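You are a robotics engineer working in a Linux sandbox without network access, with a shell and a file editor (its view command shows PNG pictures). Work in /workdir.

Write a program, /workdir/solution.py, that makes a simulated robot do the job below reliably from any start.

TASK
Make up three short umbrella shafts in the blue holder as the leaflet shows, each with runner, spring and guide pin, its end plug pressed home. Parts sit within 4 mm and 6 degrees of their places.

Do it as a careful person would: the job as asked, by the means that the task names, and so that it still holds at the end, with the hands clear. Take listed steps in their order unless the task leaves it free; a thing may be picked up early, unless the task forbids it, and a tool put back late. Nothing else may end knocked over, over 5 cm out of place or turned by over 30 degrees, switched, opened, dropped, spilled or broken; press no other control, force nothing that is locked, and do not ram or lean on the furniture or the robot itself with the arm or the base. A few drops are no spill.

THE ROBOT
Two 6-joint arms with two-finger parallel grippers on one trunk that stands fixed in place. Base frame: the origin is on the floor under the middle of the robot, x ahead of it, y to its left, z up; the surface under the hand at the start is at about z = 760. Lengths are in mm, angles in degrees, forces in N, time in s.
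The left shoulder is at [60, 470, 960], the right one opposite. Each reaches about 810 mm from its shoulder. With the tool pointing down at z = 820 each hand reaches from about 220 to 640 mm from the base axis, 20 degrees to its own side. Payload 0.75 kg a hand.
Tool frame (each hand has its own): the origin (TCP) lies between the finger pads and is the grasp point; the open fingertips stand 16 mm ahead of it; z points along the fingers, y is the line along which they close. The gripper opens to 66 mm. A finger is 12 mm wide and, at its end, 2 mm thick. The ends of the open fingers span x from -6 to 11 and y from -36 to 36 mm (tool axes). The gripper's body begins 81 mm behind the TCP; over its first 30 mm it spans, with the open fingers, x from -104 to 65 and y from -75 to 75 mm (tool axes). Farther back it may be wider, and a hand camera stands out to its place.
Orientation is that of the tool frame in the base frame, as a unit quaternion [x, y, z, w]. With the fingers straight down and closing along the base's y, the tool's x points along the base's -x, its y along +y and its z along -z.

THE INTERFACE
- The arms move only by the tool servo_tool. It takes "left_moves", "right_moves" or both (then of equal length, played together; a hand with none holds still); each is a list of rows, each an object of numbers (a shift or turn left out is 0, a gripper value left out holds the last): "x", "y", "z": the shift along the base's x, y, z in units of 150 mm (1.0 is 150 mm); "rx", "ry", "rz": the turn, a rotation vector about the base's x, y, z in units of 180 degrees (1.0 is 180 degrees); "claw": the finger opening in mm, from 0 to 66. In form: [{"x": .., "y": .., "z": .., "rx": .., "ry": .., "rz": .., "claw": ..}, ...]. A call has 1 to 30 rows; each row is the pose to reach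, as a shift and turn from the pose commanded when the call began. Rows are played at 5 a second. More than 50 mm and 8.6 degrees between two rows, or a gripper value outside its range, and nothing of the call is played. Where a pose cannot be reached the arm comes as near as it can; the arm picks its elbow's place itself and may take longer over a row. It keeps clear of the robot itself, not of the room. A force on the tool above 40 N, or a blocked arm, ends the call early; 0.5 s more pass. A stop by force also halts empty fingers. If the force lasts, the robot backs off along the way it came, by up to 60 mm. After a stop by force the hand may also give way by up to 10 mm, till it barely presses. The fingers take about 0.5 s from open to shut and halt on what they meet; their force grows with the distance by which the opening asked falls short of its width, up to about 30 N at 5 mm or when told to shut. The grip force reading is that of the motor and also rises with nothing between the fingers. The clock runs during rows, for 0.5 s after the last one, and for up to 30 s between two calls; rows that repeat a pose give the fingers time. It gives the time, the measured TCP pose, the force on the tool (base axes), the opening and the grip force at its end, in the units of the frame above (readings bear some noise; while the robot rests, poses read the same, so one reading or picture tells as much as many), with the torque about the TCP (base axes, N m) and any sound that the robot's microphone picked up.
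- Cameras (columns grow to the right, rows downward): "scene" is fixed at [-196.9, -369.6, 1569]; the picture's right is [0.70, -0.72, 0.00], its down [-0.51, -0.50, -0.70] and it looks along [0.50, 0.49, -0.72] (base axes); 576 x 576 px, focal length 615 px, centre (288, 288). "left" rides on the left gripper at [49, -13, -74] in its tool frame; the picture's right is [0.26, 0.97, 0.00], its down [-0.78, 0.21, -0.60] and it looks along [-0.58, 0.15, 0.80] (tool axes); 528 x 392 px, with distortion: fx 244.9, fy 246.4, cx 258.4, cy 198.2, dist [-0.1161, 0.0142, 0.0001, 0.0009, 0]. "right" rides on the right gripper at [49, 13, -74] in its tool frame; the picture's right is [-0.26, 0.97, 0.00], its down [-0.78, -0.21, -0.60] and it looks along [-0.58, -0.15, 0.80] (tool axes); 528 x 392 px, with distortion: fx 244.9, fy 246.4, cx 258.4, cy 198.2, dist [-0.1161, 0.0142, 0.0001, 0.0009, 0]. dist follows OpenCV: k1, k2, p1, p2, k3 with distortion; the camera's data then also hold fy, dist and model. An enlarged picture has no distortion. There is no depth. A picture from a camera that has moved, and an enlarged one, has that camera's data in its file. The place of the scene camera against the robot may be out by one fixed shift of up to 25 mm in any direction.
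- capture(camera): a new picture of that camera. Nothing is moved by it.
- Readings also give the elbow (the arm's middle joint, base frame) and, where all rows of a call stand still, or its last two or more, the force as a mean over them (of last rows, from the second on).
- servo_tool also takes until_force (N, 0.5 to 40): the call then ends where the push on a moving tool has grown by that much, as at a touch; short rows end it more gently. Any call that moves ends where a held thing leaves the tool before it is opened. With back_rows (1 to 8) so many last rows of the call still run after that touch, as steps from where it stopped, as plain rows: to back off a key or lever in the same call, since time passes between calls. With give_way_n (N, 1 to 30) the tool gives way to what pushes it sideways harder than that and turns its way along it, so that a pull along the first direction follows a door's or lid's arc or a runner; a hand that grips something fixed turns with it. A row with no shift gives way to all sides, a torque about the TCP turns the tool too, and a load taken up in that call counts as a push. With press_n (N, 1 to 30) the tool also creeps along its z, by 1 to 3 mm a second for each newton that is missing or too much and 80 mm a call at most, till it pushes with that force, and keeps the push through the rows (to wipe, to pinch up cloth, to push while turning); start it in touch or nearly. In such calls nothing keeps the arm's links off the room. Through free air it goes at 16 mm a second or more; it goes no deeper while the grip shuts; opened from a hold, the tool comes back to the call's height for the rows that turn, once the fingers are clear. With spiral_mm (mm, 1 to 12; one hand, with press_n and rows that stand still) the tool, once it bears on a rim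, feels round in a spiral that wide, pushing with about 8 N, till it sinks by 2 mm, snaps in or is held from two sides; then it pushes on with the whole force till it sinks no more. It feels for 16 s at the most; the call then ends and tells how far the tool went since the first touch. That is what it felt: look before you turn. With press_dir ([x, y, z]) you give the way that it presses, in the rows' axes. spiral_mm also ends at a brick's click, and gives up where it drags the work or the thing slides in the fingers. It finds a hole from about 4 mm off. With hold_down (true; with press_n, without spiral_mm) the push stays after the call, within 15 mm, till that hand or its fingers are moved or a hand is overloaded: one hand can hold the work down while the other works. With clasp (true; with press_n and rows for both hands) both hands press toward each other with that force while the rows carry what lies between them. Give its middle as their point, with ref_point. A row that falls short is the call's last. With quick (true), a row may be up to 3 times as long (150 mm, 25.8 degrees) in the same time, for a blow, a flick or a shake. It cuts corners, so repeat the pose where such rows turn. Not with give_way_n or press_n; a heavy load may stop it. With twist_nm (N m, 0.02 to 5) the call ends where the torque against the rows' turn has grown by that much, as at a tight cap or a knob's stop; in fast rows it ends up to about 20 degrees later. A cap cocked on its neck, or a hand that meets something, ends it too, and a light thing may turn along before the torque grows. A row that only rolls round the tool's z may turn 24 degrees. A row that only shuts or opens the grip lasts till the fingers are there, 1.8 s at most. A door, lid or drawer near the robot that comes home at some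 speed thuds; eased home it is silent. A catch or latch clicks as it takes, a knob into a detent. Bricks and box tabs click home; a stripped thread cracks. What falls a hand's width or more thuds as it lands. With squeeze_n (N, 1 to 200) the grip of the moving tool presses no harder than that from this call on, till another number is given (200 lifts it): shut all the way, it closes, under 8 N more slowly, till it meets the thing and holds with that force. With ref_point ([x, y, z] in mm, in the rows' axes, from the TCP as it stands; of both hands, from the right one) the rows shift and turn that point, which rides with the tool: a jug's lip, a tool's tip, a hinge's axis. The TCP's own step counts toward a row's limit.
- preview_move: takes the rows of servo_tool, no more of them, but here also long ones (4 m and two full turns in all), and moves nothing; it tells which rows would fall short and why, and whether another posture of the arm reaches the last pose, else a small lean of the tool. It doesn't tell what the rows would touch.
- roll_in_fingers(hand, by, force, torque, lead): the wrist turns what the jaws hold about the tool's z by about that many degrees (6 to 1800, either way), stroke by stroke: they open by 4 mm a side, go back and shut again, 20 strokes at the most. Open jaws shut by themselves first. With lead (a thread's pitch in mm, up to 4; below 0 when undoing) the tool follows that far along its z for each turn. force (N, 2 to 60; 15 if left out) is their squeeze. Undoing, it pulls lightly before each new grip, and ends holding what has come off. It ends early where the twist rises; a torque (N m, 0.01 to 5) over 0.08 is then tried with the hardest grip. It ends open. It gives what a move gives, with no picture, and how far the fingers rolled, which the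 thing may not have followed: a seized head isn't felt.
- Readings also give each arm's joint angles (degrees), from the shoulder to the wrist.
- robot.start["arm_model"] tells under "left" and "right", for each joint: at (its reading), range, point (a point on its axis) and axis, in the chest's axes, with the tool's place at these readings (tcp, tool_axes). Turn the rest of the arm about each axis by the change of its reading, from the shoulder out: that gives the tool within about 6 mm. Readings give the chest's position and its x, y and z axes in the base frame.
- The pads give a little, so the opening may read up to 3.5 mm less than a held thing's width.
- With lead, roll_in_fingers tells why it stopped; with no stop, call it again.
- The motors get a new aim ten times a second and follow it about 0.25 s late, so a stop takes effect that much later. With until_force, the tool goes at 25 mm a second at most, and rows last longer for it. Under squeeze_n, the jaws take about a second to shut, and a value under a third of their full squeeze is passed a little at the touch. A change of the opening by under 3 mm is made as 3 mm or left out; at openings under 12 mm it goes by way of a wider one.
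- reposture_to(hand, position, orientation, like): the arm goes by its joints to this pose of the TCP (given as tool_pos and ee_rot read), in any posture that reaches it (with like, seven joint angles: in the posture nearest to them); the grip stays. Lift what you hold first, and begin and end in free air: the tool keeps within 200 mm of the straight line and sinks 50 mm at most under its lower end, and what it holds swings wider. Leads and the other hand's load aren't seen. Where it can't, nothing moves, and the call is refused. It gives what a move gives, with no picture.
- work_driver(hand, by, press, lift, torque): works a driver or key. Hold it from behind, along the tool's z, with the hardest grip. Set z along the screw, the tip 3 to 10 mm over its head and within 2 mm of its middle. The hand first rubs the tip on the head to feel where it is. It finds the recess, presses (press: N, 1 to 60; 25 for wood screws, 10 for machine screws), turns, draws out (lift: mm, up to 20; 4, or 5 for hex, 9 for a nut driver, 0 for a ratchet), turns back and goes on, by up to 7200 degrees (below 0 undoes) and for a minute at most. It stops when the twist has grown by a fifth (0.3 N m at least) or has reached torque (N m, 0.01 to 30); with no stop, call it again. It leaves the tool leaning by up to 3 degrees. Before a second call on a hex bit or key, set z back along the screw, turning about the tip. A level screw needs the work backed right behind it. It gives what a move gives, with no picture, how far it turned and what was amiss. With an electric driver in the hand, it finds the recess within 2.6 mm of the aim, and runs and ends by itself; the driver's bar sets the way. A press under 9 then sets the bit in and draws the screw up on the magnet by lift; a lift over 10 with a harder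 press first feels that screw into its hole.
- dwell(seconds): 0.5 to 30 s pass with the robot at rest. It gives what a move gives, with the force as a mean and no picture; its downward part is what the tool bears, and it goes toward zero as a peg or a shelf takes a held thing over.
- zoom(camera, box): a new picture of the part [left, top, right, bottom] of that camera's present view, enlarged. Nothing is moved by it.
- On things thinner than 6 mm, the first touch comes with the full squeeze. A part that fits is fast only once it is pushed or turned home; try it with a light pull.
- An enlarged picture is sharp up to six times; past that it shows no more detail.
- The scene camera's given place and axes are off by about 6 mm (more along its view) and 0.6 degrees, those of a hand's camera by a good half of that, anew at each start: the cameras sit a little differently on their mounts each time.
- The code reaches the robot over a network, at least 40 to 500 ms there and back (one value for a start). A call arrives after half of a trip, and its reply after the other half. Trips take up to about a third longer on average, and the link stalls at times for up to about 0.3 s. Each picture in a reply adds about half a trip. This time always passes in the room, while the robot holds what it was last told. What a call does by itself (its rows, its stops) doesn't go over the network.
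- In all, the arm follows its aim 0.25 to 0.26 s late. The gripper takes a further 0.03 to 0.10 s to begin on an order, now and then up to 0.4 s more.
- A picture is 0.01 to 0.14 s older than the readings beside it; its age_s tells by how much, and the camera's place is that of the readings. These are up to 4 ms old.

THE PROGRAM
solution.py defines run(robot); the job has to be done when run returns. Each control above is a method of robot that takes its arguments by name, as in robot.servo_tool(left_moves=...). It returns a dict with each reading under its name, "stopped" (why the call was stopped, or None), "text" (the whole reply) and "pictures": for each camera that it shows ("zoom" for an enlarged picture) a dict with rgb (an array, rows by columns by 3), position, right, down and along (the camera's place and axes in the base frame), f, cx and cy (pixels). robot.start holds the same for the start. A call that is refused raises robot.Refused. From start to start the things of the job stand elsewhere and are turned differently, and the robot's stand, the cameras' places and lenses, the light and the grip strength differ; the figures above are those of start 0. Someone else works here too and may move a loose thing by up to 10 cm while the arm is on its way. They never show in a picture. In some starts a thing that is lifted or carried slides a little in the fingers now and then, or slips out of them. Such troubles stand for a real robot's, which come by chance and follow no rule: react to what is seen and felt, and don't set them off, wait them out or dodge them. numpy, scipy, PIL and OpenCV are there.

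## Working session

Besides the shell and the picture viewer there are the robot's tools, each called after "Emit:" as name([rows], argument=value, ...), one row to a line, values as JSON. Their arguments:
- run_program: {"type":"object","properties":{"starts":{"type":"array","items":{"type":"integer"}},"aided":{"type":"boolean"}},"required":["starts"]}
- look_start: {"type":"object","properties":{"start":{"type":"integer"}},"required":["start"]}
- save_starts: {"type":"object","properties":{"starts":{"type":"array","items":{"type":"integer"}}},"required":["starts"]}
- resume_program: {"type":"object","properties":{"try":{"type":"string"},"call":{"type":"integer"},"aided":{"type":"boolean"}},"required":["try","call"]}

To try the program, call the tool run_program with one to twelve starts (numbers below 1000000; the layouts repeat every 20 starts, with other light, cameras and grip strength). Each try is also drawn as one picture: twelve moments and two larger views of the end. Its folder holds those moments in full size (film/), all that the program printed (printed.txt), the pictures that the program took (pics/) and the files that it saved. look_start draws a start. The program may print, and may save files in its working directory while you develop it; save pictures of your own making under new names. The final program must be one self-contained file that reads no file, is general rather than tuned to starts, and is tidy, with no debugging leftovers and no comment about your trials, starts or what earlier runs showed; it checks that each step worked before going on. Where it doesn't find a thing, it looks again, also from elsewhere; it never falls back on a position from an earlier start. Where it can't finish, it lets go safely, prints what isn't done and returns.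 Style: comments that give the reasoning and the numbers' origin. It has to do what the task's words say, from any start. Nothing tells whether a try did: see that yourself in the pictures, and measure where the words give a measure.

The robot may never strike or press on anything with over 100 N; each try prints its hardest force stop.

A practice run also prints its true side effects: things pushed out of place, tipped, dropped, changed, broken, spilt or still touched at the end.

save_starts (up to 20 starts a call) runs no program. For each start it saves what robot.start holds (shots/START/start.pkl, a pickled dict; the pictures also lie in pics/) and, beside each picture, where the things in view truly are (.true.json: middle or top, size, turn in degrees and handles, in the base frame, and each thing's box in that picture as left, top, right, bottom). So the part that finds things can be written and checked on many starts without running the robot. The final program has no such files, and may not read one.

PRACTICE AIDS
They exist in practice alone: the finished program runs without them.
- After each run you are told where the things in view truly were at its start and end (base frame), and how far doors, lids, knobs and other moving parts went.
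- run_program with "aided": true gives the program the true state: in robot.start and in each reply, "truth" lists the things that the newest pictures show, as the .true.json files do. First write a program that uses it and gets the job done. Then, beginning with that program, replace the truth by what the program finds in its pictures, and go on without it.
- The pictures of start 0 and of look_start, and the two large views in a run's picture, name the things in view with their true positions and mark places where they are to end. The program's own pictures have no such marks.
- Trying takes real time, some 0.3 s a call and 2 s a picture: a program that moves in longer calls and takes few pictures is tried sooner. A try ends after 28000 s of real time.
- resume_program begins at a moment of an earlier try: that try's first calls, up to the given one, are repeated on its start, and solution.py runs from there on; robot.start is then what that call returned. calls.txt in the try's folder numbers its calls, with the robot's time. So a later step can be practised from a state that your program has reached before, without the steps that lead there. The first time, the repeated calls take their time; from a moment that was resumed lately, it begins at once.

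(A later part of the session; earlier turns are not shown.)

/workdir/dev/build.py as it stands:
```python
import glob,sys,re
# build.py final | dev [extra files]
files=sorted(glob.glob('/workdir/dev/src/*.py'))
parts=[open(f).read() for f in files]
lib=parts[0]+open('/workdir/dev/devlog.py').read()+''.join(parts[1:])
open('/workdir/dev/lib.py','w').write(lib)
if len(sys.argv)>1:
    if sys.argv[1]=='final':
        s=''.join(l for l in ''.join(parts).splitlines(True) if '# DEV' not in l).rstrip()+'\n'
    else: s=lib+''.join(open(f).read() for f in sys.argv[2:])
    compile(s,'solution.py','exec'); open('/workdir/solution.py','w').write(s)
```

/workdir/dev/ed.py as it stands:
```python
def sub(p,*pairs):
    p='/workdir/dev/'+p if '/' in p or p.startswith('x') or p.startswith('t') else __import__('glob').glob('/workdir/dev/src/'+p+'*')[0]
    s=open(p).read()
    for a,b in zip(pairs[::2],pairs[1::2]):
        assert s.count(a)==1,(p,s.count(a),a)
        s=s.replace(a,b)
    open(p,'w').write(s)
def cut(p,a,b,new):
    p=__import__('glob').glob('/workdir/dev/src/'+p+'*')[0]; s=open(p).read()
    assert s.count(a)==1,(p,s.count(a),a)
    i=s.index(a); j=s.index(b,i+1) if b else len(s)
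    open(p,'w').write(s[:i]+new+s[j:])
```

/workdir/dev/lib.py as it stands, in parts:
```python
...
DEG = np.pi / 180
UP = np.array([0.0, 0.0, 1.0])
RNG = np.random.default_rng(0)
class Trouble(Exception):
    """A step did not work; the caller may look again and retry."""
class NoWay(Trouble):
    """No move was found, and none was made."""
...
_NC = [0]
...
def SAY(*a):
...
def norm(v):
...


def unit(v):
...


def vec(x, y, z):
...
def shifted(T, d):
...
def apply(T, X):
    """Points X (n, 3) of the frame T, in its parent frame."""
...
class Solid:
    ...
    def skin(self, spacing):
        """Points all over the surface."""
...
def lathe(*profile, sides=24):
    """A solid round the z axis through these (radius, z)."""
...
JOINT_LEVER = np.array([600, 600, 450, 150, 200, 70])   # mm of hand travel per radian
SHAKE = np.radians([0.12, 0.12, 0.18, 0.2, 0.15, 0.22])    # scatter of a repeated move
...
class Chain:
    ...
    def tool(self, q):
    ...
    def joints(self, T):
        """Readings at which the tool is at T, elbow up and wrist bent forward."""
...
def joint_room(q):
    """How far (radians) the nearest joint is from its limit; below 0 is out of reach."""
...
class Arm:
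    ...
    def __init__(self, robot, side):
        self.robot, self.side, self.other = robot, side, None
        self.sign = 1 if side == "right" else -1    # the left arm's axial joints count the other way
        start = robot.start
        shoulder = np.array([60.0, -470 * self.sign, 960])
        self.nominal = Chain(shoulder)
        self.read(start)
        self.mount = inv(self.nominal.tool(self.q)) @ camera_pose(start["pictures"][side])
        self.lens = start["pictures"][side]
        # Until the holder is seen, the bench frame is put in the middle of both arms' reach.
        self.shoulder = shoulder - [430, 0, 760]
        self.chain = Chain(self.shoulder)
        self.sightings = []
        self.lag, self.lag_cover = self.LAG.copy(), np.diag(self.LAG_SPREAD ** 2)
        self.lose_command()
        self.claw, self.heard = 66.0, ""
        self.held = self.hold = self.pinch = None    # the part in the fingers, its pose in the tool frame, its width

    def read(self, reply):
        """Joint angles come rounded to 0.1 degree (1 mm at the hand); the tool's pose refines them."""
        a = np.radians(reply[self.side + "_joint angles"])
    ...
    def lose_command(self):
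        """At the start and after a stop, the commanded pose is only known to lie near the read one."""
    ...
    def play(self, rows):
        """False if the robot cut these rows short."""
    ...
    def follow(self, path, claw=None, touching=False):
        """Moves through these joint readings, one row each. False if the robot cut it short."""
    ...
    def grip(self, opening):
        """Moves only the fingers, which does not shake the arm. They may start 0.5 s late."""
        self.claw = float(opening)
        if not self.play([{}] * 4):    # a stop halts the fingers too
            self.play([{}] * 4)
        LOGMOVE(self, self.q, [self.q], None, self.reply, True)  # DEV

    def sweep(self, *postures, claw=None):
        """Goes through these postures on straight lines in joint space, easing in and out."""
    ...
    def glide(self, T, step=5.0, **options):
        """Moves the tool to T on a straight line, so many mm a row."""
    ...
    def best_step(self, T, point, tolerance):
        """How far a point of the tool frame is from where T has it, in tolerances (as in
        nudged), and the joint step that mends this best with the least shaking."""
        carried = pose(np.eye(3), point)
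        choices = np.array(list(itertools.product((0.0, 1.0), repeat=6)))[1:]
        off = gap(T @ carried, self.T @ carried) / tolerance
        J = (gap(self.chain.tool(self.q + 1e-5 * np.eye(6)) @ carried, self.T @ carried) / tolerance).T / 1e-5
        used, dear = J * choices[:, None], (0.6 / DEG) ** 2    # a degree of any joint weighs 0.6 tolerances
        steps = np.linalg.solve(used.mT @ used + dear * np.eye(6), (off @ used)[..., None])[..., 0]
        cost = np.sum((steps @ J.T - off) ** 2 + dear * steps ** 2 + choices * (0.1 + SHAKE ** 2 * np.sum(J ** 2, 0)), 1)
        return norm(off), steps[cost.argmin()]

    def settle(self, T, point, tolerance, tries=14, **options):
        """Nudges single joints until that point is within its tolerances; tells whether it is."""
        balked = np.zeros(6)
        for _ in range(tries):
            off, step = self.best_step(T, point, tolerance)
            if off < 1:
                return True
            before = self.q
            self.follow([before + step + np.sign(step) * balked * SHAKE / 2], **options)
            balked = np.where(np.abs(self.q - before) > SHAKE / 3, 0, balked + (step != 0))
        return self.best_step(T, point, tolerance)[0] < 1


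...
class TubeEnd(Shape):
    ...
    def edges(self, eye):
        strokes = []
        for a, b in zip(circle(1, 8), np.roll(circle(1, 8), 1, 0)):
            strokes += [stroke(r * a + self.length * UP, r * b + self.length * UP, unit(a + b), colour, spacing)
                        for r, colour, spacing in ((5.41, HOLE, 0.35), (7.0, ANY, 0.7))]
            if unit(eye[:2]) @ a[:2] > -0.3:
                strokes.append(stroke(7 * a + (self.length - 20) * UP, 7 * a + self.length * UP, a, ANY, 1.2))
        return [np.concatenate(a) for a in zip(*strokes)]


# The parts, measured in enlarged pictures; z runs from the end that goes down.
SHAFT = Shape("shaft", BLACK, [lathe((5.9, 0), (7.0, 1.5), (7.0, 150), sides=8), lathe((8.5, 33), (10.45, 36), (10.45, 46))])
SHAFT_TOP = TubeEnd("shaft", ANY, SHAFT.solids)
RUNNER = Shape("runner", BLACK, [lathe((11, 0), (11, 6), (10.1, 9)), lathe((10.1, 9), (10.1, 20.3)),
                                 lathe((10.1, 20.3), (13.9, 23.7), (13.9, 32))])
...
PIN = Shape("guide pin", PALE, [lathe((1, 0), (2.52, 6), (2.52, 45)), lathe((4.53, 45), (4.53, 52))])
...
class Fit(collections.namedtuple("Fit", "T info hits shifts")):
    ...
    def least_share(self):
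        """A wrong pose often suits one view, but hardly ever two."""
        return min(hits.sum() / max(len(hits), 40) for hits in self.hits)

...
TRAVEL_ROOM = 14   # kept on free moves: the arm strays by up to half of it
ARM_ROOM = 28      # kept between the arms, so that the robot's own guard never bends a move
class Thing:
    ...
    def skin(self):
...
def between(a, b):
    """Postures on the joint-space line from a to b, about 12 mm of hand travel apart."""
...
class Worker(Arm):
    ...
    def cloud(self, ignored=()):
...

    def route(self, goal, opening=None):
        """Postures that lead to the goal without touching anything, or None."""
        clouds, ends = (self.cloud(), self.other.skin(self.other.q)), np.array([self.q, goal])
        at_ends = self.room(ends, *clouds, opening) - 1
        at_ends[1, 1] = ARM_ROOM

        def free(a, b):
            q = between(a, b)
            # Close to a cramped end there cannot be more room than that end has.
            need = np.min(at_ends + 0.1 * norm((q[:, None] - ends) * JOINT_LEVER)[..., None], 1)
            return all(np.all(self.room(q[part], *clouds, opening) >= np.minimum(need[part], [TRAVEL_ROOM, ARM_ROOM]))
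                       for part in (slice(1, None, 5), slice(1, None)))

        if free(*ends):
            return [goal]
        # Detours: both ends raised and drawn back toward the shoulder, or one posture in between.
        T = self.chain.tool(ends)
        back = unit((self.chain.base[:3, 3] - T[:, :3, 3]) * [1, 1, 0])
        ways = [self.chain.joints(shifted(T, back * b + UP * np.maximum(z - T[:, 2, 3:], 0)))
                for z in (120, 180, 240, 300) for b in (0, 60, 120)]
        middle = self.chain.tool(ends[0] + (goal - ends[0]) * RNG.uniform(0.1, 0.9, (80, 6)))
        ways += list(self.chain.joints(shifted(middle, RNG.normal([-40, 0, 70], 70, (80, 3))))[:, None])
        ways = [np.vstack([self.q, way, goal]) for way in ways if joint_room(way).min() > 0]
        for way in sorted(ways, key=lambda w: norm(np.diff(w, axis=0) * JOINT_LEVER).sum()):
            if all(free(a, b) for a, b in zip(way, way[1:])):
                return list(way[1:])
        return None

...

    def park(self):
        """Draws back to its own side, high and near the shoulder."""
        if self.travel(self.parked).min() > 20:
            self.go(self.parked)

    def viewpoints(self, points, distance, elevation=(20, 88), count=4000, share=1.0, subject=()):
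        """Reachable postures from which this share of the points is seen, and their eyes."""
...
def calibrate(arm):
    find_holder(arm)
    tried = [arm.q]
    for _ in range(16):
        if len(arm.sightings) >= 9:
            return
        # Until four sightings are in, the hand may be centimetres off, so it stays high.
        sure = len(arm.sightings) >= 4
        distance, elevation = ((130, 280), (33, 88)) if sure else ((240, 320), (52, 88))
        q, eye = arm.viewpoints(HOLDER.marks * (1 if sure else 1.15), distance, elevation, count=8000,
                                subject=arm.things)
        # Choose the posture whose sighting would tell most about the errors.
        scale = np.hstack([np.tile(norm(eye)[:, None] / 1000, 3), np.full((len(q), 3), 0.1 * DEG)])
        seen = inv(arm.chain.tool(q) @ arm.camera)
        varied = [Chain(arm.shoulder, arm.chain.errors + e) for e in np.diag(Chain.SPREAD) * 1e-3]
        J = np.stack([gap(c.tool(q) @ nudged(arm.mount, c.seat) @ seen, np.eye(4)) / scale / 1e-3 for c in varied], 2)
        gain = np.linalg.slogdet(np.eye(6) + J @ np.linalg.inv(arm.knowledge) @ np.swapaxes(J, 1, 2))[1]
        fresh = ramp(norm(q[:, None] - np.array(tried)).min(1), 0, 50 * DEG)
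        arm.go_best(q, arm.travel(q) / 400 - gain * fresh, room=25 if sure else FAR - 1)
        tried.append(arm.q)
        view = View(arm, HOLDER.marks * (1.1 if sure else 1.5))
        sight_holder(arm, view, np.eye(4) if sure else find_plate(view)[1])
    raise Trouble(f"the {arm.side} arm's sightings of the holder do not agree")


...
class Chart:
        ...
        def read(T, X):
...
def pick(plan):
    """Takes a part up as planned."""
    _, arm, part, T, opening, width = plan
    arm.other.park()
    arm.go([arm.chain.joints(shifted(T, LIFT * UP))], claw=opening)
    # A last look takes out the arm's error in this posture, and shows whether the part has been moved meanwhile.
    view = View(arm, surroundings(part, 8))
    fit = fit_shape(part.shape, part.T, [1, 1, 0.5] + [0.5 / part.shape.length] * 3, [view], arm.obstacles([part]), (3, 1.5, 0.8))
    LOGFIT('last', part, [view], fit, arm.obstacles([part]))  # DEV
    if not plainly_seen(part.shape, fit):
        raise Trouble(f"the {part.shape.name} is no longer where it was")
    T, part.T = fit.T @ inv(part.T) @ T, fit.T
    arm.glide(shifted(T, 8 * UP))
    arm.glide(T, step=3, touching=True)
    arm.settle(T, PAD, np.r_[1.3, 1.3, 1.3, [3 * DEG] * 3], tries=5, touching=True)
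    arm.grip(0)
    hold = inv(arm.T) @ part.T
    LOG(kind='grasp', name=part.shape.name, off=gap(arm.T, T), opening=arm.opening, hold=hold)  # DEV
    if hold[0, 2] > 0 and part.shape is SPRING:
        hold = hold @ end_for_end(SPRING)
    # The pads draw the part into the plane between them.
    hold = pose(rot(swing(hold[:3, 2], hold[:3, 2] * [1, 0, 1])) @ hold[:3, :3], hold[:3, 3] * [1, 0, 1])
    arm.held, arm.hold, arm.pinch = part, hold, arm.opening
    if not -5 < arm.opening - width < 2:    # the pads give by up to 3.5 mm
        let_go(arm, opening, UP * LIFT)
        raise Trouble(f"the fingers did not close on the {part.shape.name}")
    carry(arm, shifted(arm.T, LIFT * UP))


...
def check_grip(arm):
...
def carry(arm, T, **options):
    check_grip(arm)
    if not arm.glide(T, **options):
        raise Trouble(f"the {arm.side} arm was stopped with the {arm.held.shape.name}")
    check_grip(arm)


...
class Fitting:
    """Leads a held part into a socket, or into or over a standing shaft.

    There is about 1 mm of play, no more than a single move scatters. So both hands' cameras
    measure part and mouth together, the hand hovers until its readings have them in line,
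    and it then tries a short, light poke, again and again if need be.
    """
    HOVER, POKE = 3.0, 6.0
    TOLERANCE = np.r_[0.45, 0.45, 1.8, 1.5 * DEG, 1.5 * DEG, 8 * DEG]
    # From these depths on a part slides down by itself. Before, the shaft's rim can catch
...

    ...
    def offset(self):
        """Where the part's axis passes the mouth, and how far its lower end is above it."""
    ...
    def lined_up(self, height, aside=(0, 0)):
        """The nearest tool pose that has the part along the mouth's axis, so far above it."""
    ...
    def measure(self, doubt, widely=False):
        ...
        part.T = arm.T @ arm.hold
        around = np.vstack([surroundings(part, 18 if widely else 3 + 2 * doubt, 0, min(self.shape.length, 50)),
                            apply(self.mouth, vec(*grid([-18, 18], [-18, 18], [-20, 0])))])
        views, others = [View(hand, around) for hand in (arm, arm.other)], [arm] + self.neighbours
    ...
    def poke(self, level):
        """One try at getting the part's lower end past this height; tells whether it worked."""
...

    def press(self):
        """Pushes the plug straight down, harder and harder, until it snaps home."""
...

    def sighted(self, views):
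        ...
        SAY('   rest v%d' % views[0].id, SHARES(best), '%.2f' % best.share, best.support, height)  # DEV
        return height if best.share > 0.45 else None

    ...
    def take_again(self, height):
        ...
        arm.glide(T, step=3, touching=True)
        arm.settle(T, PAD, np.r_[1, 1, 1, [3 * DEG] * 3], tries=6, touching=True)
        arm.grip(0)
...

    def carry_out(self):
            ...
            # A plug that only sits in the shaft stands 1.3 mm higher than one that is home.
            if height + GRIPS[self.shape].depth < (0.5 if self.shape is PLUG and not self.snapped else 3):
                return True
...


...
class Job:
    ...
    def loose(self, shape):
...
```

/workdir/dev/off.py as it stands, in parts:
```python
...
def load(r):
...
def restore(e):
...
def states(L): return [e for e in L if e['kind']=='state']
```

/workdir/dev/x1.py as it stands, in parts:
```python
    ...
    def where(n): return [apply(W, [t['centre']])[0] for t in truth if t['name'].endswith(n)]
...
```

```bash
cd /workdir/dev; python3 - <<'E'
from ed import *
sub('33','lathe((8.5, 33), (10.45, 36), (10.45, 46))','lathe((8.5, 34), (10.45, 37), (10.45, 48))','(self.length - 20) * UP','(self.length - 32) * UP')
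sub('35','''        """A wrong pose often suits one view, but hardly ever two."""
        return min(hits.sum() / max(len(hits), 40) for hits in self.hits)''','''        """A wrong pose often suits one view, but hardly ever two. A view that shows next to nothing is left out."""
        return min((hits.mean() for hits in self.hits if len(hits) >= 25), default=0.0)''')
sub('20','return norm(off), steps[cost.argmin()]','return np.abs(off).max(), steps[cost.argmin()]')
cut('20','    def settle(',None,'''    def settle(self, T, point, tolerance, tries=14, touching=True):
        """Nudges single joints until that point is within its tolerances, less choosy as the tries run out."""
        balked = np.zeros(6)
        for allowed in np.linspace(0.75, 1.4, tries):
            off, step = self.best_step(T, point, tolerance)
            if off < allowed:
                return
            before = self.q
            self.follow([before + step + np.sign(step) * balked * SHAKE / 2], touching=touching)
            balked = np.where(np.abs(self.q - before) > SHAKE / 3, 0, balked + (step != 0))


''')
sub('60','tries=5, touching=True)','tries=5)','tries=6, touching=True)','tries=6)','1.5 * DEG, 1.5 * DEG, 8 * DEG]','1.6 * DEG, 1.6 * DEG, 10 * DEG]',
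'''    if not arm.glide(T, **options):
        raise Trouble(f"the {arm.side} arm was stopped with the {arm.held.shape.name}")
    check_grip(arm)
''','''    arrived = arm.glide(T, **options)
    check_grip(arm)
    if not arrived:
        raise Trouble(f"the {arm.side} arm was stopped with the {arm.held.shape.name}")
''','''[-18, 18], [-18, 18], [-20, 0])''','''[-18, 18], [-18, 18], [-32 if self.shape is RUNNER else -20, 0])''',
'''        return height if best.share > 0.45 else None''','''        # The shaft's bright rim alone accounts for half the outline of a pin's head.
        return height if best.share > (0.62 if self.shape is PIN else 0.45) else None''',
'not self.snapped else 3)','not self.snapped else 4)')
sub('20','''            self.lose_command()
            return False
        return True
''','''            self.lose_command()
            self.read(self.robot.servo_tool(**{self.side + "_moves": [{"claw": self.claw}] * 4}))    # a stop halts the fingers too
            _NC[0] += 1  # DEV
            return False
        return True
''','''        if not self.play([{}] * 4):    # a stop halts the fingers too
            self.play([{}] * 4)
''','''        self.play([{}] * 4)
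''')
cut('60','        for _ in range(16):\n            if self.height < 2.5 - depth','    def press','''        for _ in range(16):
            goal = max(self.height - 15 if self.height < -free else -free - 5, -depth)
            carry(self.arm, self.lined_up(goal), step=3, touching=True)
            SAY('   led', *self.offset(), self.arm.force)  # DEV
            level = self.height
            if level < goal + 4.5:
                if level < 4.5 - depth:
                    return
            elif level < -free or not any(self.poke(level) for _ in range(20)):
                break
        carry(self.arm, self.lined_up(self.height + 1), touching=True)    # it binds; once let go it finds its own way

''')
cut('40','    def route(self','    def park','''    def route(self, goal, opening, room):
        """Postures that lead to the goal with this much room, or None."""
        clouds, ends = (self.cloud(), self.other.skin(self.other.q)), np.array([self.q, goal])
        at_ends = self.room(ends, *clouds, opening) - 1
        at_ends[1, 1] = ARM_ROOM

        def free(a, b):
            q = between(a, b)
            # Close to a cramped end there cannot be more room than that end has.
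            need = np.min(at_ends + 0.1 * norm((q[:, None] - ends) * JOINT_LEVER)[..., None], 1)
            return all(np.all(self.room(q[part], *clouds, opening) >= np.minimum(need[part], [room, ARM_ROOM]))
                       for part in (slice(1, None, 5), slice(1, None)))

        if free(*ends):
            return [goal]
        # Detours: both ends raised and drawn back, toward the shoulder or along the fingers; or one posture in between.
        T = self.chain.tool(ends)
        inward = unit((self.chain.base[:3, 3] - T[:, :3, 3]) * [1, 1, 0])
        ways = [self.chain.joints(shifted(T, back + UP * np.maximum(z - T[:, 2, 3:], 0))) for z in (60, 120, 180, 240, 300)
                for back in (0, 60 * inward, 120 * inward, -50 * T[:, :3, 2], -110 * T[:, :3, 2])]
        middle = self.chain.tool(ends[0] + (goal - ends[0]) * RNG.uniform(0.1, 0.9, (80, 6)))
        ways += list(self.chain.joints(shifted(middle, RNG.normal([-40, 0, 70], 70, (80, 3))))[:, None])
        ways = [np.vstack([self.q, way, goal]) for way in ways if joint_room(way).min() > min(joint_room(ends).min(), 0) - DEG]
        for way in sorted(ways, key=lambda w: norm(np.diff(w, axis=0) * JOINT_LEVER).sum()):
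            if all(free(a, b) for a, b in zip(way, way[1:])):
                return list(way[1:])
        return None

    def go(self, goals, claw=None):
        """Goes to the first of these postures that it finds a way to; only if it must, by a narrow way."""
        for room, goal in itertools.product((TRAVEL_ROOM, 0.6 * TRAVEL_ROOM), goals[:6]):
            if way := self.route(goal, claw, room):
                if not self.sweep(*way, claw=claw):
                    raise Trouble(f"the {self.side} arm was stopped on its way")
                return
        raise NoWay(f"no free way for the {self.side} arm")

''')
E
cat > /tmp/p.py <<'E'
import sys; sys.path.insert(0,'/workdir/dev')
from off import *
L=load('20_32'); job=restore(states(L)[-3]); a=job.arms[1]
for part in job.loose(RUNNER):
    axis=apply(part.T, vec(0, 0, np.linspace(0, part.shape.length, 8)))
    q,eye=a.viewpoints(axis,(150,230),(42,85),8000,1,[part]); cl=(a.cloud(),a.other.skin(a.other.q))
    r=a.room(q[:300],*cl); ok=np.all(r>[14,28],1)
    for room in (14,8.4): print([bool(a.route(x,None,room)) for x in q[:300][ok][:8]])
E
python3 /tmp/p.py; cd ../runs; for r in 22 26 27 29 33; do echo == $r; awk '/present/{printf "\n%s %s:", $4,$5} /poked/{printf " p%s", $5} /led/&&!/settled/{printf " l%s", $5} /rest v/{printf " R"} /push/{printf " %s", $4} /shift/{printf " shift %s",$4}' 020_start$r/say.txt | grep -E 'runner|pin|spring|plug'; done
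```

```text
[True, True, False, True, True, True, True, True]
[True, True, True, True, True, True, True, True]
[True, True, True, True, True, True, True, True]
[True, True, True, True, True, True, True, True]
== 22
runner 0: p-5.9 l-31.3 l-46.5 l-62.2 l-76.8 l-92.7 l-100.5 R
runner 1: p-4.4 l-23.8 p-24.1 p-28.8 l-45.1 l-62.2 l-78.7 l-93.8 l-99.9 R
runner 2: p-4.0 l-28.8 l-43.5 l-58.2 l-74.9 l-90.3 l-101.2 R
spring 0: p-3.7 l-24.0 l-38.8 l-47.5 R
spring 1: p-5.8 l-24.4 l-38.8 l-46.2 R
spring 2: p0.5 p0.4 p-4.9 l-22.9 l-36.6 l-45.3 l-45.0 l-45.8 R
guide pin: p-4.6 l-24.9 l-37.6 R
guide pin: p-7.0 l-27.8 l-38.9 R R
guide pin: p-6.6 l-17.5 p-22.5 l-36.6 R
end plug: p-6.2 5 10 15 20 25 R
end plug: p-5.1 5 10 15 20 25 R
end plug: p-4.2 5 10 15 20 R
== 26
runner 1: shift 0.3
runner 1:
end plug:
end plug: shift 1.6
runner 0: p-8.1 l-24.0 p-24.0 p-28.3 l-46.4 l-65.4 l-83.2 l-99.6 R
runner 1: p-6.4 l-24.1 p-23.8 p-24.3 p-24.5 p-22.2 p-22.3 p-29.9 l-44.7 l-44.9 R
runner 2: p-6.8 l-23.6 p-29.0 l-44.0 l-58.9 l-73.7 l-90.5 l-101.4 R
spring 0: p-3.1 l-24.1 l-40.0 l-48.4 R
spring 1: p-5.5 l-23.7 l-38.5 l-51.5 R
spring 2: p-8.0 l-25.3 l-41.0 l-45.8 R
guide pin: p-7.6 l-25.7 l-37.0 R
guide pin: p-5.5 l-27.2 l-38.9 R
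guide pin: p-2.9 l-26.0 l-35.7 R
end plug: p-6.0 5 10 15 20 25 30 R
end plug: p-7.0 5 10 15 20 25 R
end plug: shift 3.1 p-4.4 5 10 15 20 25 30 35 R
== 27
runner 1: shift 0.8
runner 1:
end plug:
end plug: shift 1.0
end plug:
runner 0: p-4.5 l-32.6 l-47.5 l-63.0 l-79.4 l-93.8 l-100.6 R
runner 1: p-4.9 l-29.2 l-43.3 l-57.1 l-72.6 l-87.8 l-100.6 R
runner 2: p-6.0 l-31.5 l-46.4 l-61.9 l-76.7 l-91.4 l-101.4 R
spring 0: p-4.8 l-23.9 l-38.2 l-48.7 R
spring 1: p-7.3 l-25.3 l-39.8 l-48.0 R
spring 2: p-5.5 l-24.8 l-38.9 l-46.9 R
guide pin: p-5.2 l-25.6 l-32.5 R
guide pin: p-5.5 l-26.6 l-33.7 R
guide pin: p-6.9 l-28.1 l-36.4 R
end plug: p-5.1 5 10 15 R
end plug: p-6.6 5 10 15 20 25 30 R
end plug: p-5.4 5 10 15 20 25 30 R
== 29
end plug:
runner 0: p-5.2 p-7.9 p-7.2 p-5.3 p-6.4 p-4.9 p-4.5 p-4.6 l-29.6 l-43.9 l-59.1 l-73.1 l-87.8 l-101.0 R
runner 1: p-5.9 l-31.9 l-48.7 l-63.1 l-78.0 l-92.6 l-100.6 R
runner 2: p-3.9 l-30.6 l-43.8 l-59.0 l-72.5 l-86.9 l-100.7 R
spring 0: p-6.0 l-23.6 l-38.3 l-47.2 R
spring 1: p-6.9 l-24.8 l-39.1 l-45.7 R
spring 2: p-3.5 l-28.4 l-45.9 R
guide pin: p-5.8 l-29.9 l-37.0 R
guide pin: p-5.6 l-25.7 l-34.4 R
guide pin: p-7.1 l-28.4 l-38.0 R
end plug: p-6.6 5 10 15 20 25 R
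end plug: p-4.8 5 10 15 20 R
end plug: p-3.5 5 10 15 20 25 30 R
== 33
end plug:
end plug: shift 2.1
end plug:
end plug: shift 1.8
end plug:
runner 0: p-4.0 l-26.5 p-33.6 l-49.3 l-62.7 l-77.8 l-93.1 l-101.5 R
runner 1: p-7.3 l-31.0 l-45.9 l-60.1 l-75.5 l-90.5 l-101.3 R
runner 2: p-6.9 l-31.9 l-47.3 l-63.3 l-79.4 l-93.4 l-101.1 R
spring 0: p-8.0 l-24.0 l-40.6 l-48.6 R
spring 1: p-3.7 l-23.8 l-38.6 l-46.7 R
spring 2: p-4.8 l-24.3 l-39.8 l-47.3 R
guide pin: p-4.6 l-25.1 l-36.1 R
guide pin: p-5.6 l-25.9 l-36.0 R
guide pin: p-3.9 l-26.1 l-36.1 R
end plug: p-5.1 p-4.7 p-5.5 p-6.5 p-6.1 p-5.1 p-4.8 5 10 15 20 25 30 R
end plug: p-6.8 5 10 15 20 R
end plug: shift 1.1
end plug: p-5.6 5 10 15 20 25 30 R
```

```bash
cd /workdir/dev; python3 build.py dev; cat > tr.sh <<'E'
#!/bin/bash
# tr.sh RUN : only the unusual fittings of each start
for d in /workdir/runs/$1_*; do echo "== ${d##*_}"; awk '/present/{printf "\n%s %s %s:", $1,$4,$5} /UNSURE/{printf " U(%s %s %s)",$3,$4,$5} /TROUBLE/{$2="";printf "\n!! %s",$0} /found/{printf " found"} /poked/{printf " p%s", $5} /led/&&!/settled/{printf " l%s", $5} /rest v/{printf " R%s@%s",$6,$8} /push/{f=$4} /snap/{printf " s%s", f} /shift/{printf " shift %s",$4}' $d/say.txt | grep -E 'U\(|!!| p-?[0-9].* p-?[0-9]|R.*R|shift ([3-9]|inf|[0-9][0-9])|s[45][05]'; done
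E
chmod +x tr.sh
```

```text
(no output)
```

Emit:
run_program(starts=[34,35,36,37,38,39,52,41])

```text
start 34: the program ran to its end; ended at 2194 s after 744 calls; force stops 0; side effects: none; picture: runs/021_start34/film.png
truly, at the start (base frame, mm): short shaft middle [323.0, 292.0, 780.0], turned 7.0 degrees; wide runner middle [392.0, 168.0, 776.0], turned 73.0 degrees; short spring middle [306.0, -167.0, 780.0], turned 0.0 degrees; white guide pin middle [485.0, -69.0, 790.0], turned -100.0 degrees; short shaft middle [360.0, 297.0, 780.0], turned 7.0 degrees; wide runner middle [387.0, 100.0, 776.0], turned -77.0 degrees; short spring middle [343.0, -167.0, 780.0], turned 0.0 degrees; white guide pin middle [477.0, -113.0, 790.0], turned -100.0 degrees; short shaft middle [397.0, 301.0, 780.0], turned 7.0 degrees; wide runner middle [369.0, 38.0, 776.0], turned 137.0 degrees; short spring middle [380.0, -167.0, 780.0], turned 0.0 degrees; white guide pin middle [469.0, -157.0, 790.0], turned -100.0 degrees; grey end plug middle [315.0, 167.0, 769.0], turned -171.0 degrees; grey end plug middle [312.0, 70.0, 778.0], turned -93.0 degrees; grey end plug middle [320.0, -42.0, 769.0], turned -144.0 degrees; wooden spring rest middle [343.0, -167.0, 771.0], turned -90.0 degrees
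truly, at the end (base frame, mm): short shaft middle [462.0, 10.0, 843.0], turned 24.0 degrees; wide runner middle [462.0, 10.0, 832.0], turned 12.0 degrees; short spring middle [463.0, 150.0, 836.0], turned 3.0 degrees; short shaft middle [462.0, 80.0, 843.0], turned 35.0 degrees; wide runner middle [462.0, 80.0, 832.0], turned -130.0 degrees; short spring middle [462.0, 9.0, 836.0], turned -23.0 degrees; short shaft middle [462.0, 150.0, 843.0], turned 32.0 degrees; wide runner middle [462.0, 150.0, 832.0], turned 113.0 degrees; short spring middle [462.0, 80.0, 836.0], turned -3.0 degrees; grey end plug middle [462.0, 80.0, 920.0], turned -158.0 degrees; grey end plug middle [462.0, 10.0, 920.0], turned -98.0 degrees; grey end plug middle [462.0, 150.0, 920.0], turned -6.0 degrees; leaflet middle [543.0, 430.0, 893.0], turned -89.0 degrees; wooden shaft rest middle [360.0, 297.0, 771.0], turned -83.0 degrees; wooden spring rest middle [343.0, -167.0, 771.0], turned -90.0 degrees; umbrella shaft middle [611.0, -250.0, 778.0], turned -78.0 degrees
SOUND 397 heard: thud
Trying again: the end plug is not where it was last seen.
SOUND 619 heard: snap
SOUND 672 heard: snap
SOUND 735 heard: snap
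All three shafts are made up.

start 35: the program ran to its end; ended at 2064 s after 1016 calls; force stops 0; side effects: none; picture: runs/021_start35/film.png
truly, at the start (base frame, mm): short shaft middle [312.0, 198.0, 780.0], turned -6.0 degrees; wide runner middle [393.0, 47.0, 776.0], turned -52.0 degrees; short spring middle [307.0, -291.0, 780.0], turned -6.0 degrees; white guide pin middle [466.0, -246.0, 790.0], turned -88.0 degrees; short shaft middle [349.0, 194.0, 780.0], turned -6.0 degrees; wide runner middle [386.0, -95.0, 776.0], turned -95.0 degrees; short spring middle [344.0, -296.0, 780.0], turned -6.0 degrees; white guide pin middle [468.0, -291.0, 790.0], turned -88.0 degrees; short shaft middle [386.0, 190.0, 780.0], turned -6.0 degrees; wide runner middle [390.0, -156.0, 776.0], turned -1.0 degrees; short spring middle [381.0, -300.0, 780.0], turned -6.0 degrees; white guide pin middle [469.0, -336.0, 790.0], turned -88.0 degrees; grey end plug middle [306.0, 33.0, 769.0], turned 144.0 degrees; grey end plug middle [322.0, -70.0, 778.0], turned -90.0 degrees; grey end plug middle [315.0, -186.0, 769.0], turned -178.0 degrees; wooden plug block middle [322.0, -70.0, 768.0], turned -90.0 degrees
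truly, at the end (base frame, mm): short shaft middle [462.0, -70.0, 843.0], turned -1.0 degrees; wide runner middle [462.0, -71.0, 832.0], turned -46.0 degrees; short spring middle [462.0, -139.0, 836.0], turned -74.0 degrees; white guide pin middle [462.0, 0.0, 881.0], turned 101.0 degrees; short shaft middle [462.0, -140.0, 843.0], turned -13.0 degrees; wide runner middle [462.0, -140.0, 832.0], turned 50.0 degrees; short spring middle [462.0, -71.0, 836.0], turned -41.0 degrees; short shaft middle [462.0, 0.0, 843.0], turned 26.0 degrees; wide runner middle [462.0, 0.0, 832.0], turned 16.0 degrees; short spring middle [462.0, 0.0, 836.0], turned 25.0 degrees; grey end plug middle [462.0, -70.0, 920.0], turned 150.0 degrees; grey end plug middle [462.0, 0.0, 920.0], turned -40.0 degrees; grey end plug middle [462.0, -140.0, 920.0], turned 94.0 degrees; leaflet middle [543.0, 288.0, 893.0], turned -89.0 degrees; wooden spring rest middle [346.0, -296.0, 771.0], turned -96.0 degrees; wooden guide block middle [468.0, -291.0, 772.0], turned -89.0 degrees
SOUND 722 heard: thud
SOUND 775 heard: thud
SOUND 937 heard: snap
SOUND 975 heard: snap
SOUND 1007 heard: snap
All three shafts are made up.

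start 36: the program ran to its end; ended at 1848 s after 698 calls; force stops 0; side effects: none; picture: runs/021_start36/film.png
truly, at the start (base frame, mm): short shaft middle [256.0, 293.0, 780.0], turned -4.0 degrees; wide runner middle [307.0, 138.0, 776.0], turned -170.0 degrees; short spring middle [276.0, -140.0, 780.0], turned -13.0 degrees; white guide pin middle [432.0, -91.0, 790.0], turned -95.0 degrees; short shaft middle [293.0, 291.0, 780.0], turned -4.0 degrees; wide runner middle [313.0, 3.0, 776.0], turned -57.0 degrees; short spring middle [312.0, -148.0, 780.0], turned -13.0 degrees; white guide pin middle [428.0, -136.0, 790.0], turned -95.0 degrees; short shaft middle [330.0, 288.0, 780.0], turned -4.0 degrees; wide runner middle [370.0, -41.0, 776.0], turned -171.0 degrees; short spring middle [348.0, -156.0, 780.0], turned -13.0 degrees; white guide pin middle [424.0, -181.0, 790.0], turned -95.0 degrees; grey end plug middle [253.0, 110.0, 778.0], turned -93.0 degrees; grey end plug middle [251.0, 65.0, 778.0], turned -93.0 degrees; grey end plug middle [249.0, 20.0, 778.0], turned -93.0 degrees; wooden plug block middle [251.0, 65.0, 768.0], turned -93.0 degrees
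truly, at the end (base frame, mm): short shaft middle [412.0, 80.0, 843.0], turned 26.0 degrees; wide runner middle [412.0, 11.0, 832.0], turned 98.0 degrees; short spring middle [411.0, 11.0, 836.0], turned -16.0 degrees; white guide pin middle [412.0, 80.0, 881.0], turned -63.0 degrees; short shaft middle [412.0, 10.0, 843.0], turned 25.0 degrees; wide runner middle [411.0, 79.0, 832.0], turned -64.0 degrees; short spring middle [412.0, 79.0, 836.0], turned -64.0 degrees; white guide pin middle [411.0, 150.0, 881.0], turned -63.0 degrees; short shaft middle [412.0, 150.0, 843.0], turned 30.0 degrees; wide runner middle [412.0, 150.0, 832.0], turned -171.0 degrees; short spring middle [411.0, 150.0, 836.0], turned 76.0 degrees; white guide pin middle [412.0, 11.0, 881.0], turned 95.0 degrees; grey end plug middle [412.0, 10.0, 920.0], turned 35.0 degrees; grey end plug middle [412.0, 80.0, 920.0], turned -77.0 degrees; grey end plug middle [412.0, 150.0, 920.0], turned 59.0 degrees; leaflet middle [488.0, 423.0, 893.0], turned -89.0 degrees
Trying again: the runner is not where it was last seen.
SOUND 613 heard: snap
SOUND 651 heard: snap
SOUND 689 heard: snap
All three shafts are made up.

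start 37: the program ran to its end; ended at 1015 s after 326 calls; force stops 0; side effects: none; picture: runs/021_start37/film.png
truly, at the start (base frame, mm): short shaft middle [269.0, 231.0, 780.0], turned 12.0 degrees; wide runner middle [337.0, 90.0, 776.0], turned -90.0 degrees; short spring middle [281.0, -184.0, 780.0], turned 0.0 degrees; white guide pin middle [418.0, -134.0, 790.0], turned -83.0 degrees; short shaft middle [305.0, 239.0, 780.0], turned 12.0 degrees; wide runner middle [337.0, -5.0, 776.0], turned -93.0 degrees; short spring middle [318.0, -184.0, 780.0], turned 0.0 degrees; white guide pin middle [423.0, -179.0, 790.0], turned -83.0 degrees; short shaft middle [341.0, 246.0, 780.0], turned 12.0 degrees; wide runner middle [369.0, -79.0, 776.0], turned -30.0 degrees; short spring middle [355.0, -184.0, 780.0], turned 0.0 degrees; white guide pin middle [429.0, -224.0, 790.0], turned -83.0 degrees; grey end plug middle [317.0, 110.0, 769.0], turned -168.0 degrees; grey end plug middle [279.0, 67.0, 778.0], turned -100.0 degrees; grey end plug middle [341.0, 44.0, 769.0], turned -87.0 degrees; wooden guide block middle [424.0, -179.0, 772.0], turned -83.0 degrees
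truly, at the end (base frame, mm): short shaft middle [412.0, 30.0, 843.0], turned 28.0 degrees; wide runner middle [411.0, 30.0, 832.0], turned -108.0 degrees; short spring middle [281.0, -184.0, 780.0], turned 0.0 degrees; white guide pin middle [418.0, -134.0, 790.0], turned -83.0 degrees; short shaft middle [412.0, -40.0, 843.0], turned 24.0 degrees; wide runner middle [411.0, -40.0, 832.0], turned 43.0 degrees; short spring middle [318.0, -184.0, 780.0], turned 0.0 degrees; white guide pin middle [423.0, -179.0, 790.0], turned -83.0 degrees; short shaft middle [412.0, 100.0, 843.0], turned 33.0 degrees; wide runner middle [274.0, -75.0, 776.0], turned -30.0 degrees; short spring middle [355.0, -184.0, 780.0], turned 0.0 degrees; white guide pin middle [429.0, -224.0, 790.0], turned -83.0 degrees; grey end plug middle [317.0, 110.0, 769.0], turned -168.0 degrees; grey end plug middle [279.0, 67.0, 778.0], turned -100.0 degrees; grey end plug middle [341.0, 44.0, 769.0], turned -87.0 degrees; leaflet middle [493.0, 370.0, 893.0], turned -90.0 degrees
Trying again: no good hold of the end plug was found.
Trying again: the runner is not where it was last seen.
Trying again: no room for the left hand's camera.
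Trying again: no room for the left hand's camera.
Trying again: no room for the left hand's camera.
Trying again: no room for the left hand's camera.
Trying again: no room for the left hand's camera.
Trying again: no room for the left hand's camera.
Trying again: no room for the left hand's camera.
Stopped: no room for the left hand's camera.
Not done: runner 3, spring 1, spring 2, spring 3, guide pin 1, guide pin 2, guide pin 3, end plug 1, end plug 2, end plug 3.

start 38: the program ran to its end; ended at 1919 s after 956 calls; force stops 0; side effects: none; picture: runs/021_start38/film.png
truly, at the start (base frame, mm): short shaft middle [312.0, 327.0, 780.0], turned 0.0 degrees; wide runner middle [388.0, 197.0, 776.0], turned -87.0 degrees; short spring middle [328.0, -162.0, 780.0], turned -4.0 degrees; white guide pin middle [477.0, -81.0, 790.0], turned -86.0 degrees; short shaft middle [349.0, 327.0, 780.0], turned 0.0 degrees; wide runner middle [384.0, 148.0, 776.0], turned -110.0 degrees; short spring middle [365.0, -165.0, 780.0], turned -4.0 degrees; white guide pin middle [480.0, -126.0, 790.0], turned -86.0 degrees; short shaft middle [386.0, 327.0, 780.0], turned 0.0 degrees; wide runner middle [380.0, 27.0, 776.0], turned -109.0 degrees; short spring middle [402.0, -167.0, 780.0], turned -4.0 degrees; white guide pin middle [483.0, -171.0, 790.0], turned -86.0 degrees; grey end plug middle [337.0, 205.0, 769.0], turned 140.0 degrees; grey end plug middle [329.0, 38.0, 778.0], turned -88.0 degrees; grey end plug middle [391.0, -57.0, 769.0], turned -173.0 degrees; wooden spring rest middle [365.0, -165.0, 771.0], turned -94.0 degrees
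truly, at the end (base frame, mm): short shaft middle [462.0, 10.0, 843.0], turned 52.0 degrees; wide runner middle [462.0, 80.0, 832.0], turned -115.0 degrees; short spring middle [461.0, 150.0, 836.0], turned -17.0 degrees; white guide pin middle [462.0, 150.0, 881.0], turned -64.0 degrees; short shaft middle [462.0, 150.0, 843.0], turned 34.0 degrees; wide runner middle [462.0, 10.0, 832.0], turned -137.0 degrees; short spring middle [462.0, 81.0, 836.0], turned -9.0 degrees; white guide pin middle [462.0, 10.0, 881.0], turned -80.0 degrees; short shaft middle [462.0, 80.0, 843.0], turned 36.0 degrees; wide runner middle [461.0, 150.0, 832.0], turned -110.0 degrees; short spring middle [461.0, 10.0, 836.0], turned 60.0 degrees; white guide pin middle [462.0, 81.0, 881.0], turned -12.0 degrees; grey end plug middle [462.0, 80.0, 920.0], turned 168.0 degrees; grey end plug middle [462.0, 150.0, 920.0], turned -71.0 degrees; grey end plug middle [462.0, 10.0, 920.0], turned -179.0 degrees; leaflet middle [530.0, 436.0, 893.0], turned -89.0 degrees
SOUND 632 heard: thud
SOUND 708 heard: thud
SOUND 875 heard: snap
SOUND 910 heard: snap
SOUND 947 heard: snap
All three shafts are made up.

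start 39: the program ran to its end; ended at 1814 s after 686 calls; force stops 0; side effects: none; picture: runs/021_start39/film.png
truly, at the start (base frame, mm): short shaft middle [247.0, 199.0, 780.0], turned -2.0 degrees; wide runner middle [316.0, 88.0, 776.0], turned -92.0 degrees; short spring middle [277.0, -186.0, 780.0], turned 5.0 degrees; white guide pin middle [424.0, -130.0, 790.0], turned -85.0 degrees; short shaft middle [284.0, 197.0, 780.0], turned -2.0 degrees; wide runner middle [337.0, 30.0, 776.0], turned -90.0 degrees; short spring middle [314.0, -183.0, 780.0], turned 5.0 degrees; white guide pin middle [427.0, -175.0, 790.0], turned -85.0 degrees; short shaft middle [321.0, 196.0, 780.0], turned -2.0 degrees; wide runner middle [340.0, -45.0, 776.0], turned -98.0 degrees; short spring middle [351.0, -180.0, 780.0], turned 5.0 degrees; white guide pin middle [431.0, -219.0, 790.0], turned -85.0 degrees; grey end plug middle [364.0, 116.0, 769.0], turned 169.0 degrees; grey end plug middle [274.0, -26.0, 778.0], turned -102.0 degrees; grey end plug middle [357.0, -78.0, 769.0], turned -167.0 degrees; wooden guide block middle [428.0, -174.0, 772.0], turned -85.0 degrees
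truly, at the end (base frame, mm): short shaft middle [412.0, 99.0, 843.0], turned 27.0 degrees; wide runner middle [412.0, 99.0, 832.0], turned -150.0 degrees; white guide pin middle [412.0, 99.0, 881.0], turned -157.0 degrees; short shaft middle [412.0, 30.0, 843.0], turned 27.0 degrees; wide runner middle [411.0, 30.0, 832.0], turned -95.0 degrees; short spring middle [411.0, 30.0, 836.0], turned 50.0 degrees; white guide pin middle [412.0, -40.0, 881.0], turned 83.0 degrees; short shaft middle [412.0, -40.0, 843.0], turned 21.0 degrees; wide runner middle [412.0, -39.0, 832.0], turned -60.0 degrees; short spring middle [411.0, -40.0, 836.0], turned -42.0 degrees; white guide pin middle [411.0, 31.0, 881.0], turned 134.0 degrees; grey end plug middle [412.0, 30.0, 920.0], turned -76.0 degrees; grey end plug middle [412.0, 99.0, 920.0], turned 149.0 degrees; grey end plug middle [412.0, -40.0, 920.0], turned -12.0 degrees; leaflet middle [493.0, 373.0, 893.0], turned -91.0 degrees; umbrella shaft middle [561.0, -300.0, 778.0], turned -78.0 degrees
SOUND 373 heard: thud
SOUND 446 heard: thud
SOUND 595 heard: snap
SOUND 638 heard: snap
SOUND 678 heard: snap
All three shafts are made up.

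start 52: the program ran to its end; ended at 1928 s after 745 calls; force stops 0; side effects: none; picture: runs/021_start52/film.png
truly, at the start (base frame, mm): short shaft middle [266.0, 170.0, 780.0], turned -2.0 degrees; wide runner middle [341.0, 45.0, 776.0], turned 73.0 degrees; short spring middle [286.0, -259.0, 780.0], turned 0.0 degrees; white guide pin middle [407.0, -258.0, 790.0], turned -89.0 degrees; short shaft middle [303.0, 169.0, 780.0], turned -2.0 degrees; wide runner middle [235.0, 30.0, 776.0], turned 30.0 degrees; short spring middle [323.0, -259.0, 780.0], turned 0.0 degrees; white guide pin middle [408.0, -303.0, 790.0], turned -89.0 degrees; short shaft middle [340.0, 168.0, 780.0], turned -2.0 degrees; wide runner middle [351.0, -113.0, 776.0], turned -78.0 degrees; short spring middle [360.0, -259.0, 780.0], turned 0.0 degrees; white guide pin middle [409.0, -348.0, 790.0], turned -89.0 degrees; grey end plug middle [414.0, 59.0, 769.0], turned 93.0 degrees; grey end plug middle [318.0, -61.0, 769.0], turned -137.0 degrees; grey end plug middle [300.0, -168.0, 769.0], turned -94.0 degrees; wooden guide block middle [409.0, -303.0, 772.0], turned -89.0 degrees
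truly, at the end (base frame, mm): short shaft middle [412.0, -70.0, 843.0], turned 13.0 degrees; wide runner middle [413.0, -140.0, 832.0], turned -164.0 degrees; short spring middle [412.0, -71.0, 836.0], turned -29.0 degrees; white guide pin middle [412.0, 0.0, 881.0], turned 95.0 degrees; short shaft middle [412.0, -141.0, 843.0], turned -10.0 degrees; wide runner middle [412.0, 1.0, 832.0], turned -116.0 degrees; short spring middle [413.0, -141.0, 836.0], turned -56.0 degrees; white guide pin middle [413.0, -141.0, 881.0], turned 24.0 degrees; short shaft middle [412.0, 0.0, 843.0], turned 20.0 degrees; wide runner middle [411.0, -71.0, 832.0], turned -25.0 degrees; short spring middle [412.0, 0.0, 836.0], turned -24.0 degrees; white guide pin middle [412.0, -71.0, 881.0], turned 68.0 degrees; grey end plug middle [412.0, -71.0, 920.0], turned 39.0 degrees; grey end plug middle [412.0, -141.0, 920.0], turned 148.0 degrees; grey end plug middle [412.0, 0.0, 920.0], turned 168.0 degrees; leaflet middle [482.0, 291.0, 893.0], turned -92.0 degrees
SOUND 483 heard: thud
SOUND 637 heard: snap
SOUND 678 heard: snap
SOUND 736 heard: snap
All three shafts are made up.

start 41: the program ran to its end; ended at 2386 s after 895 calls; force stops 0; side effects: none; picture: runs/021_start41/film.png
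truly, at the start (base frame, mm): short shaft middle [269.0, 266.0, 780.0], turned 0.0 degrees; wide runner middle [323.0, 149.0, 776.0], turned 30.0 degrees; short spring middle [279.0, -217.0, 780.0], turned -14.0 degrees; white guide pin middle [429.0, -126.0, 790.0], turned -90.0 degrees; short shaft middle [306.0, 266.0, 780.0], turned 0.0 degrees; wide runner middle [470.0, 56.0, 776.0], turned -54.0 degrees; short spring middle [315.0, -225.0, 780.0], turned -14.0 degrees; white guide pin middle [429.0, -171.0, 790.0], turned -90.0 degrees; short shaft middle [343.0, 265.0, 780.0], turned 0.0 degrees; wide runner middle [327.0, 9.0, 776.0], turned -76.0 degrees; short spring middle [351.0, -234.0, 780.0], turned -14.0 degrees; white guide pin middle [429.0, -216.0, 790.0], turned -90.0 degrees; grey end plug middle [351.0, 74.0, 769.0], turned -6.0 degrees; grey end plug middle [341.0, 34.0, 769.0], turned -16.0 degrees; grey end plug middle [366.0, -40.0, 771.0], turned 151.0 degrees; wooden spring rest middle [315.0, -225.0, 771.0], turned -104.0 degrees
truly, at the end (base frame, mm): short shaft middle [412.0, -40.0, 843.0], turned 24.0 degrees; wide runner middle [413.0, 99.0, 832.0], turned -51.0 degrees; short spring middle [411.0, -40.0, 836.0], turned -67.0 degrees; white guide pin middle [412.0, 100.0, 881.0], turned 164.0 degrees; short shaft middle [412.0, 30.0, 843.0], turned 28.0 degrees; wide runner middle [413.0, 29.0, 832.0], turned -17.0 degrees; short spring middle [411.0, 30.0, 836.0], turned -108.0 degrees; white guide pin middle [411.0, -40.0, 881.0], turned 56.0 degrees; short shaft middle [412.0, 100.0, 843.0], turned 35.0 degrees; wide runner middle [411.0, -39.0, 832.0], turned -112.0 degrees; short spring middle [412.0, 100.0, 836.0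], turned 80.0 degrees; white guide pin middle [412.0, 30.0, 881.0], turned 5.0 degrees; grey end plug middle [412.0, 100.0, 920.0], turned -165.0 degrees; grey end plug middle [412.0, -40.0, 920.0], turned -56.0 degrees; grey end plug middle [412.0, 30.0, 920.0], turned 98.0 degrees; leaflet middle [493.0, 385.0, 893.0], turned -90.0 degrees
Trying again: the end plug is not where it was last seen.
SOUND 791 heard: snap
SOUND 843 heard: snap
SOUND 886 heard: snap
All three shafts are made up.
```

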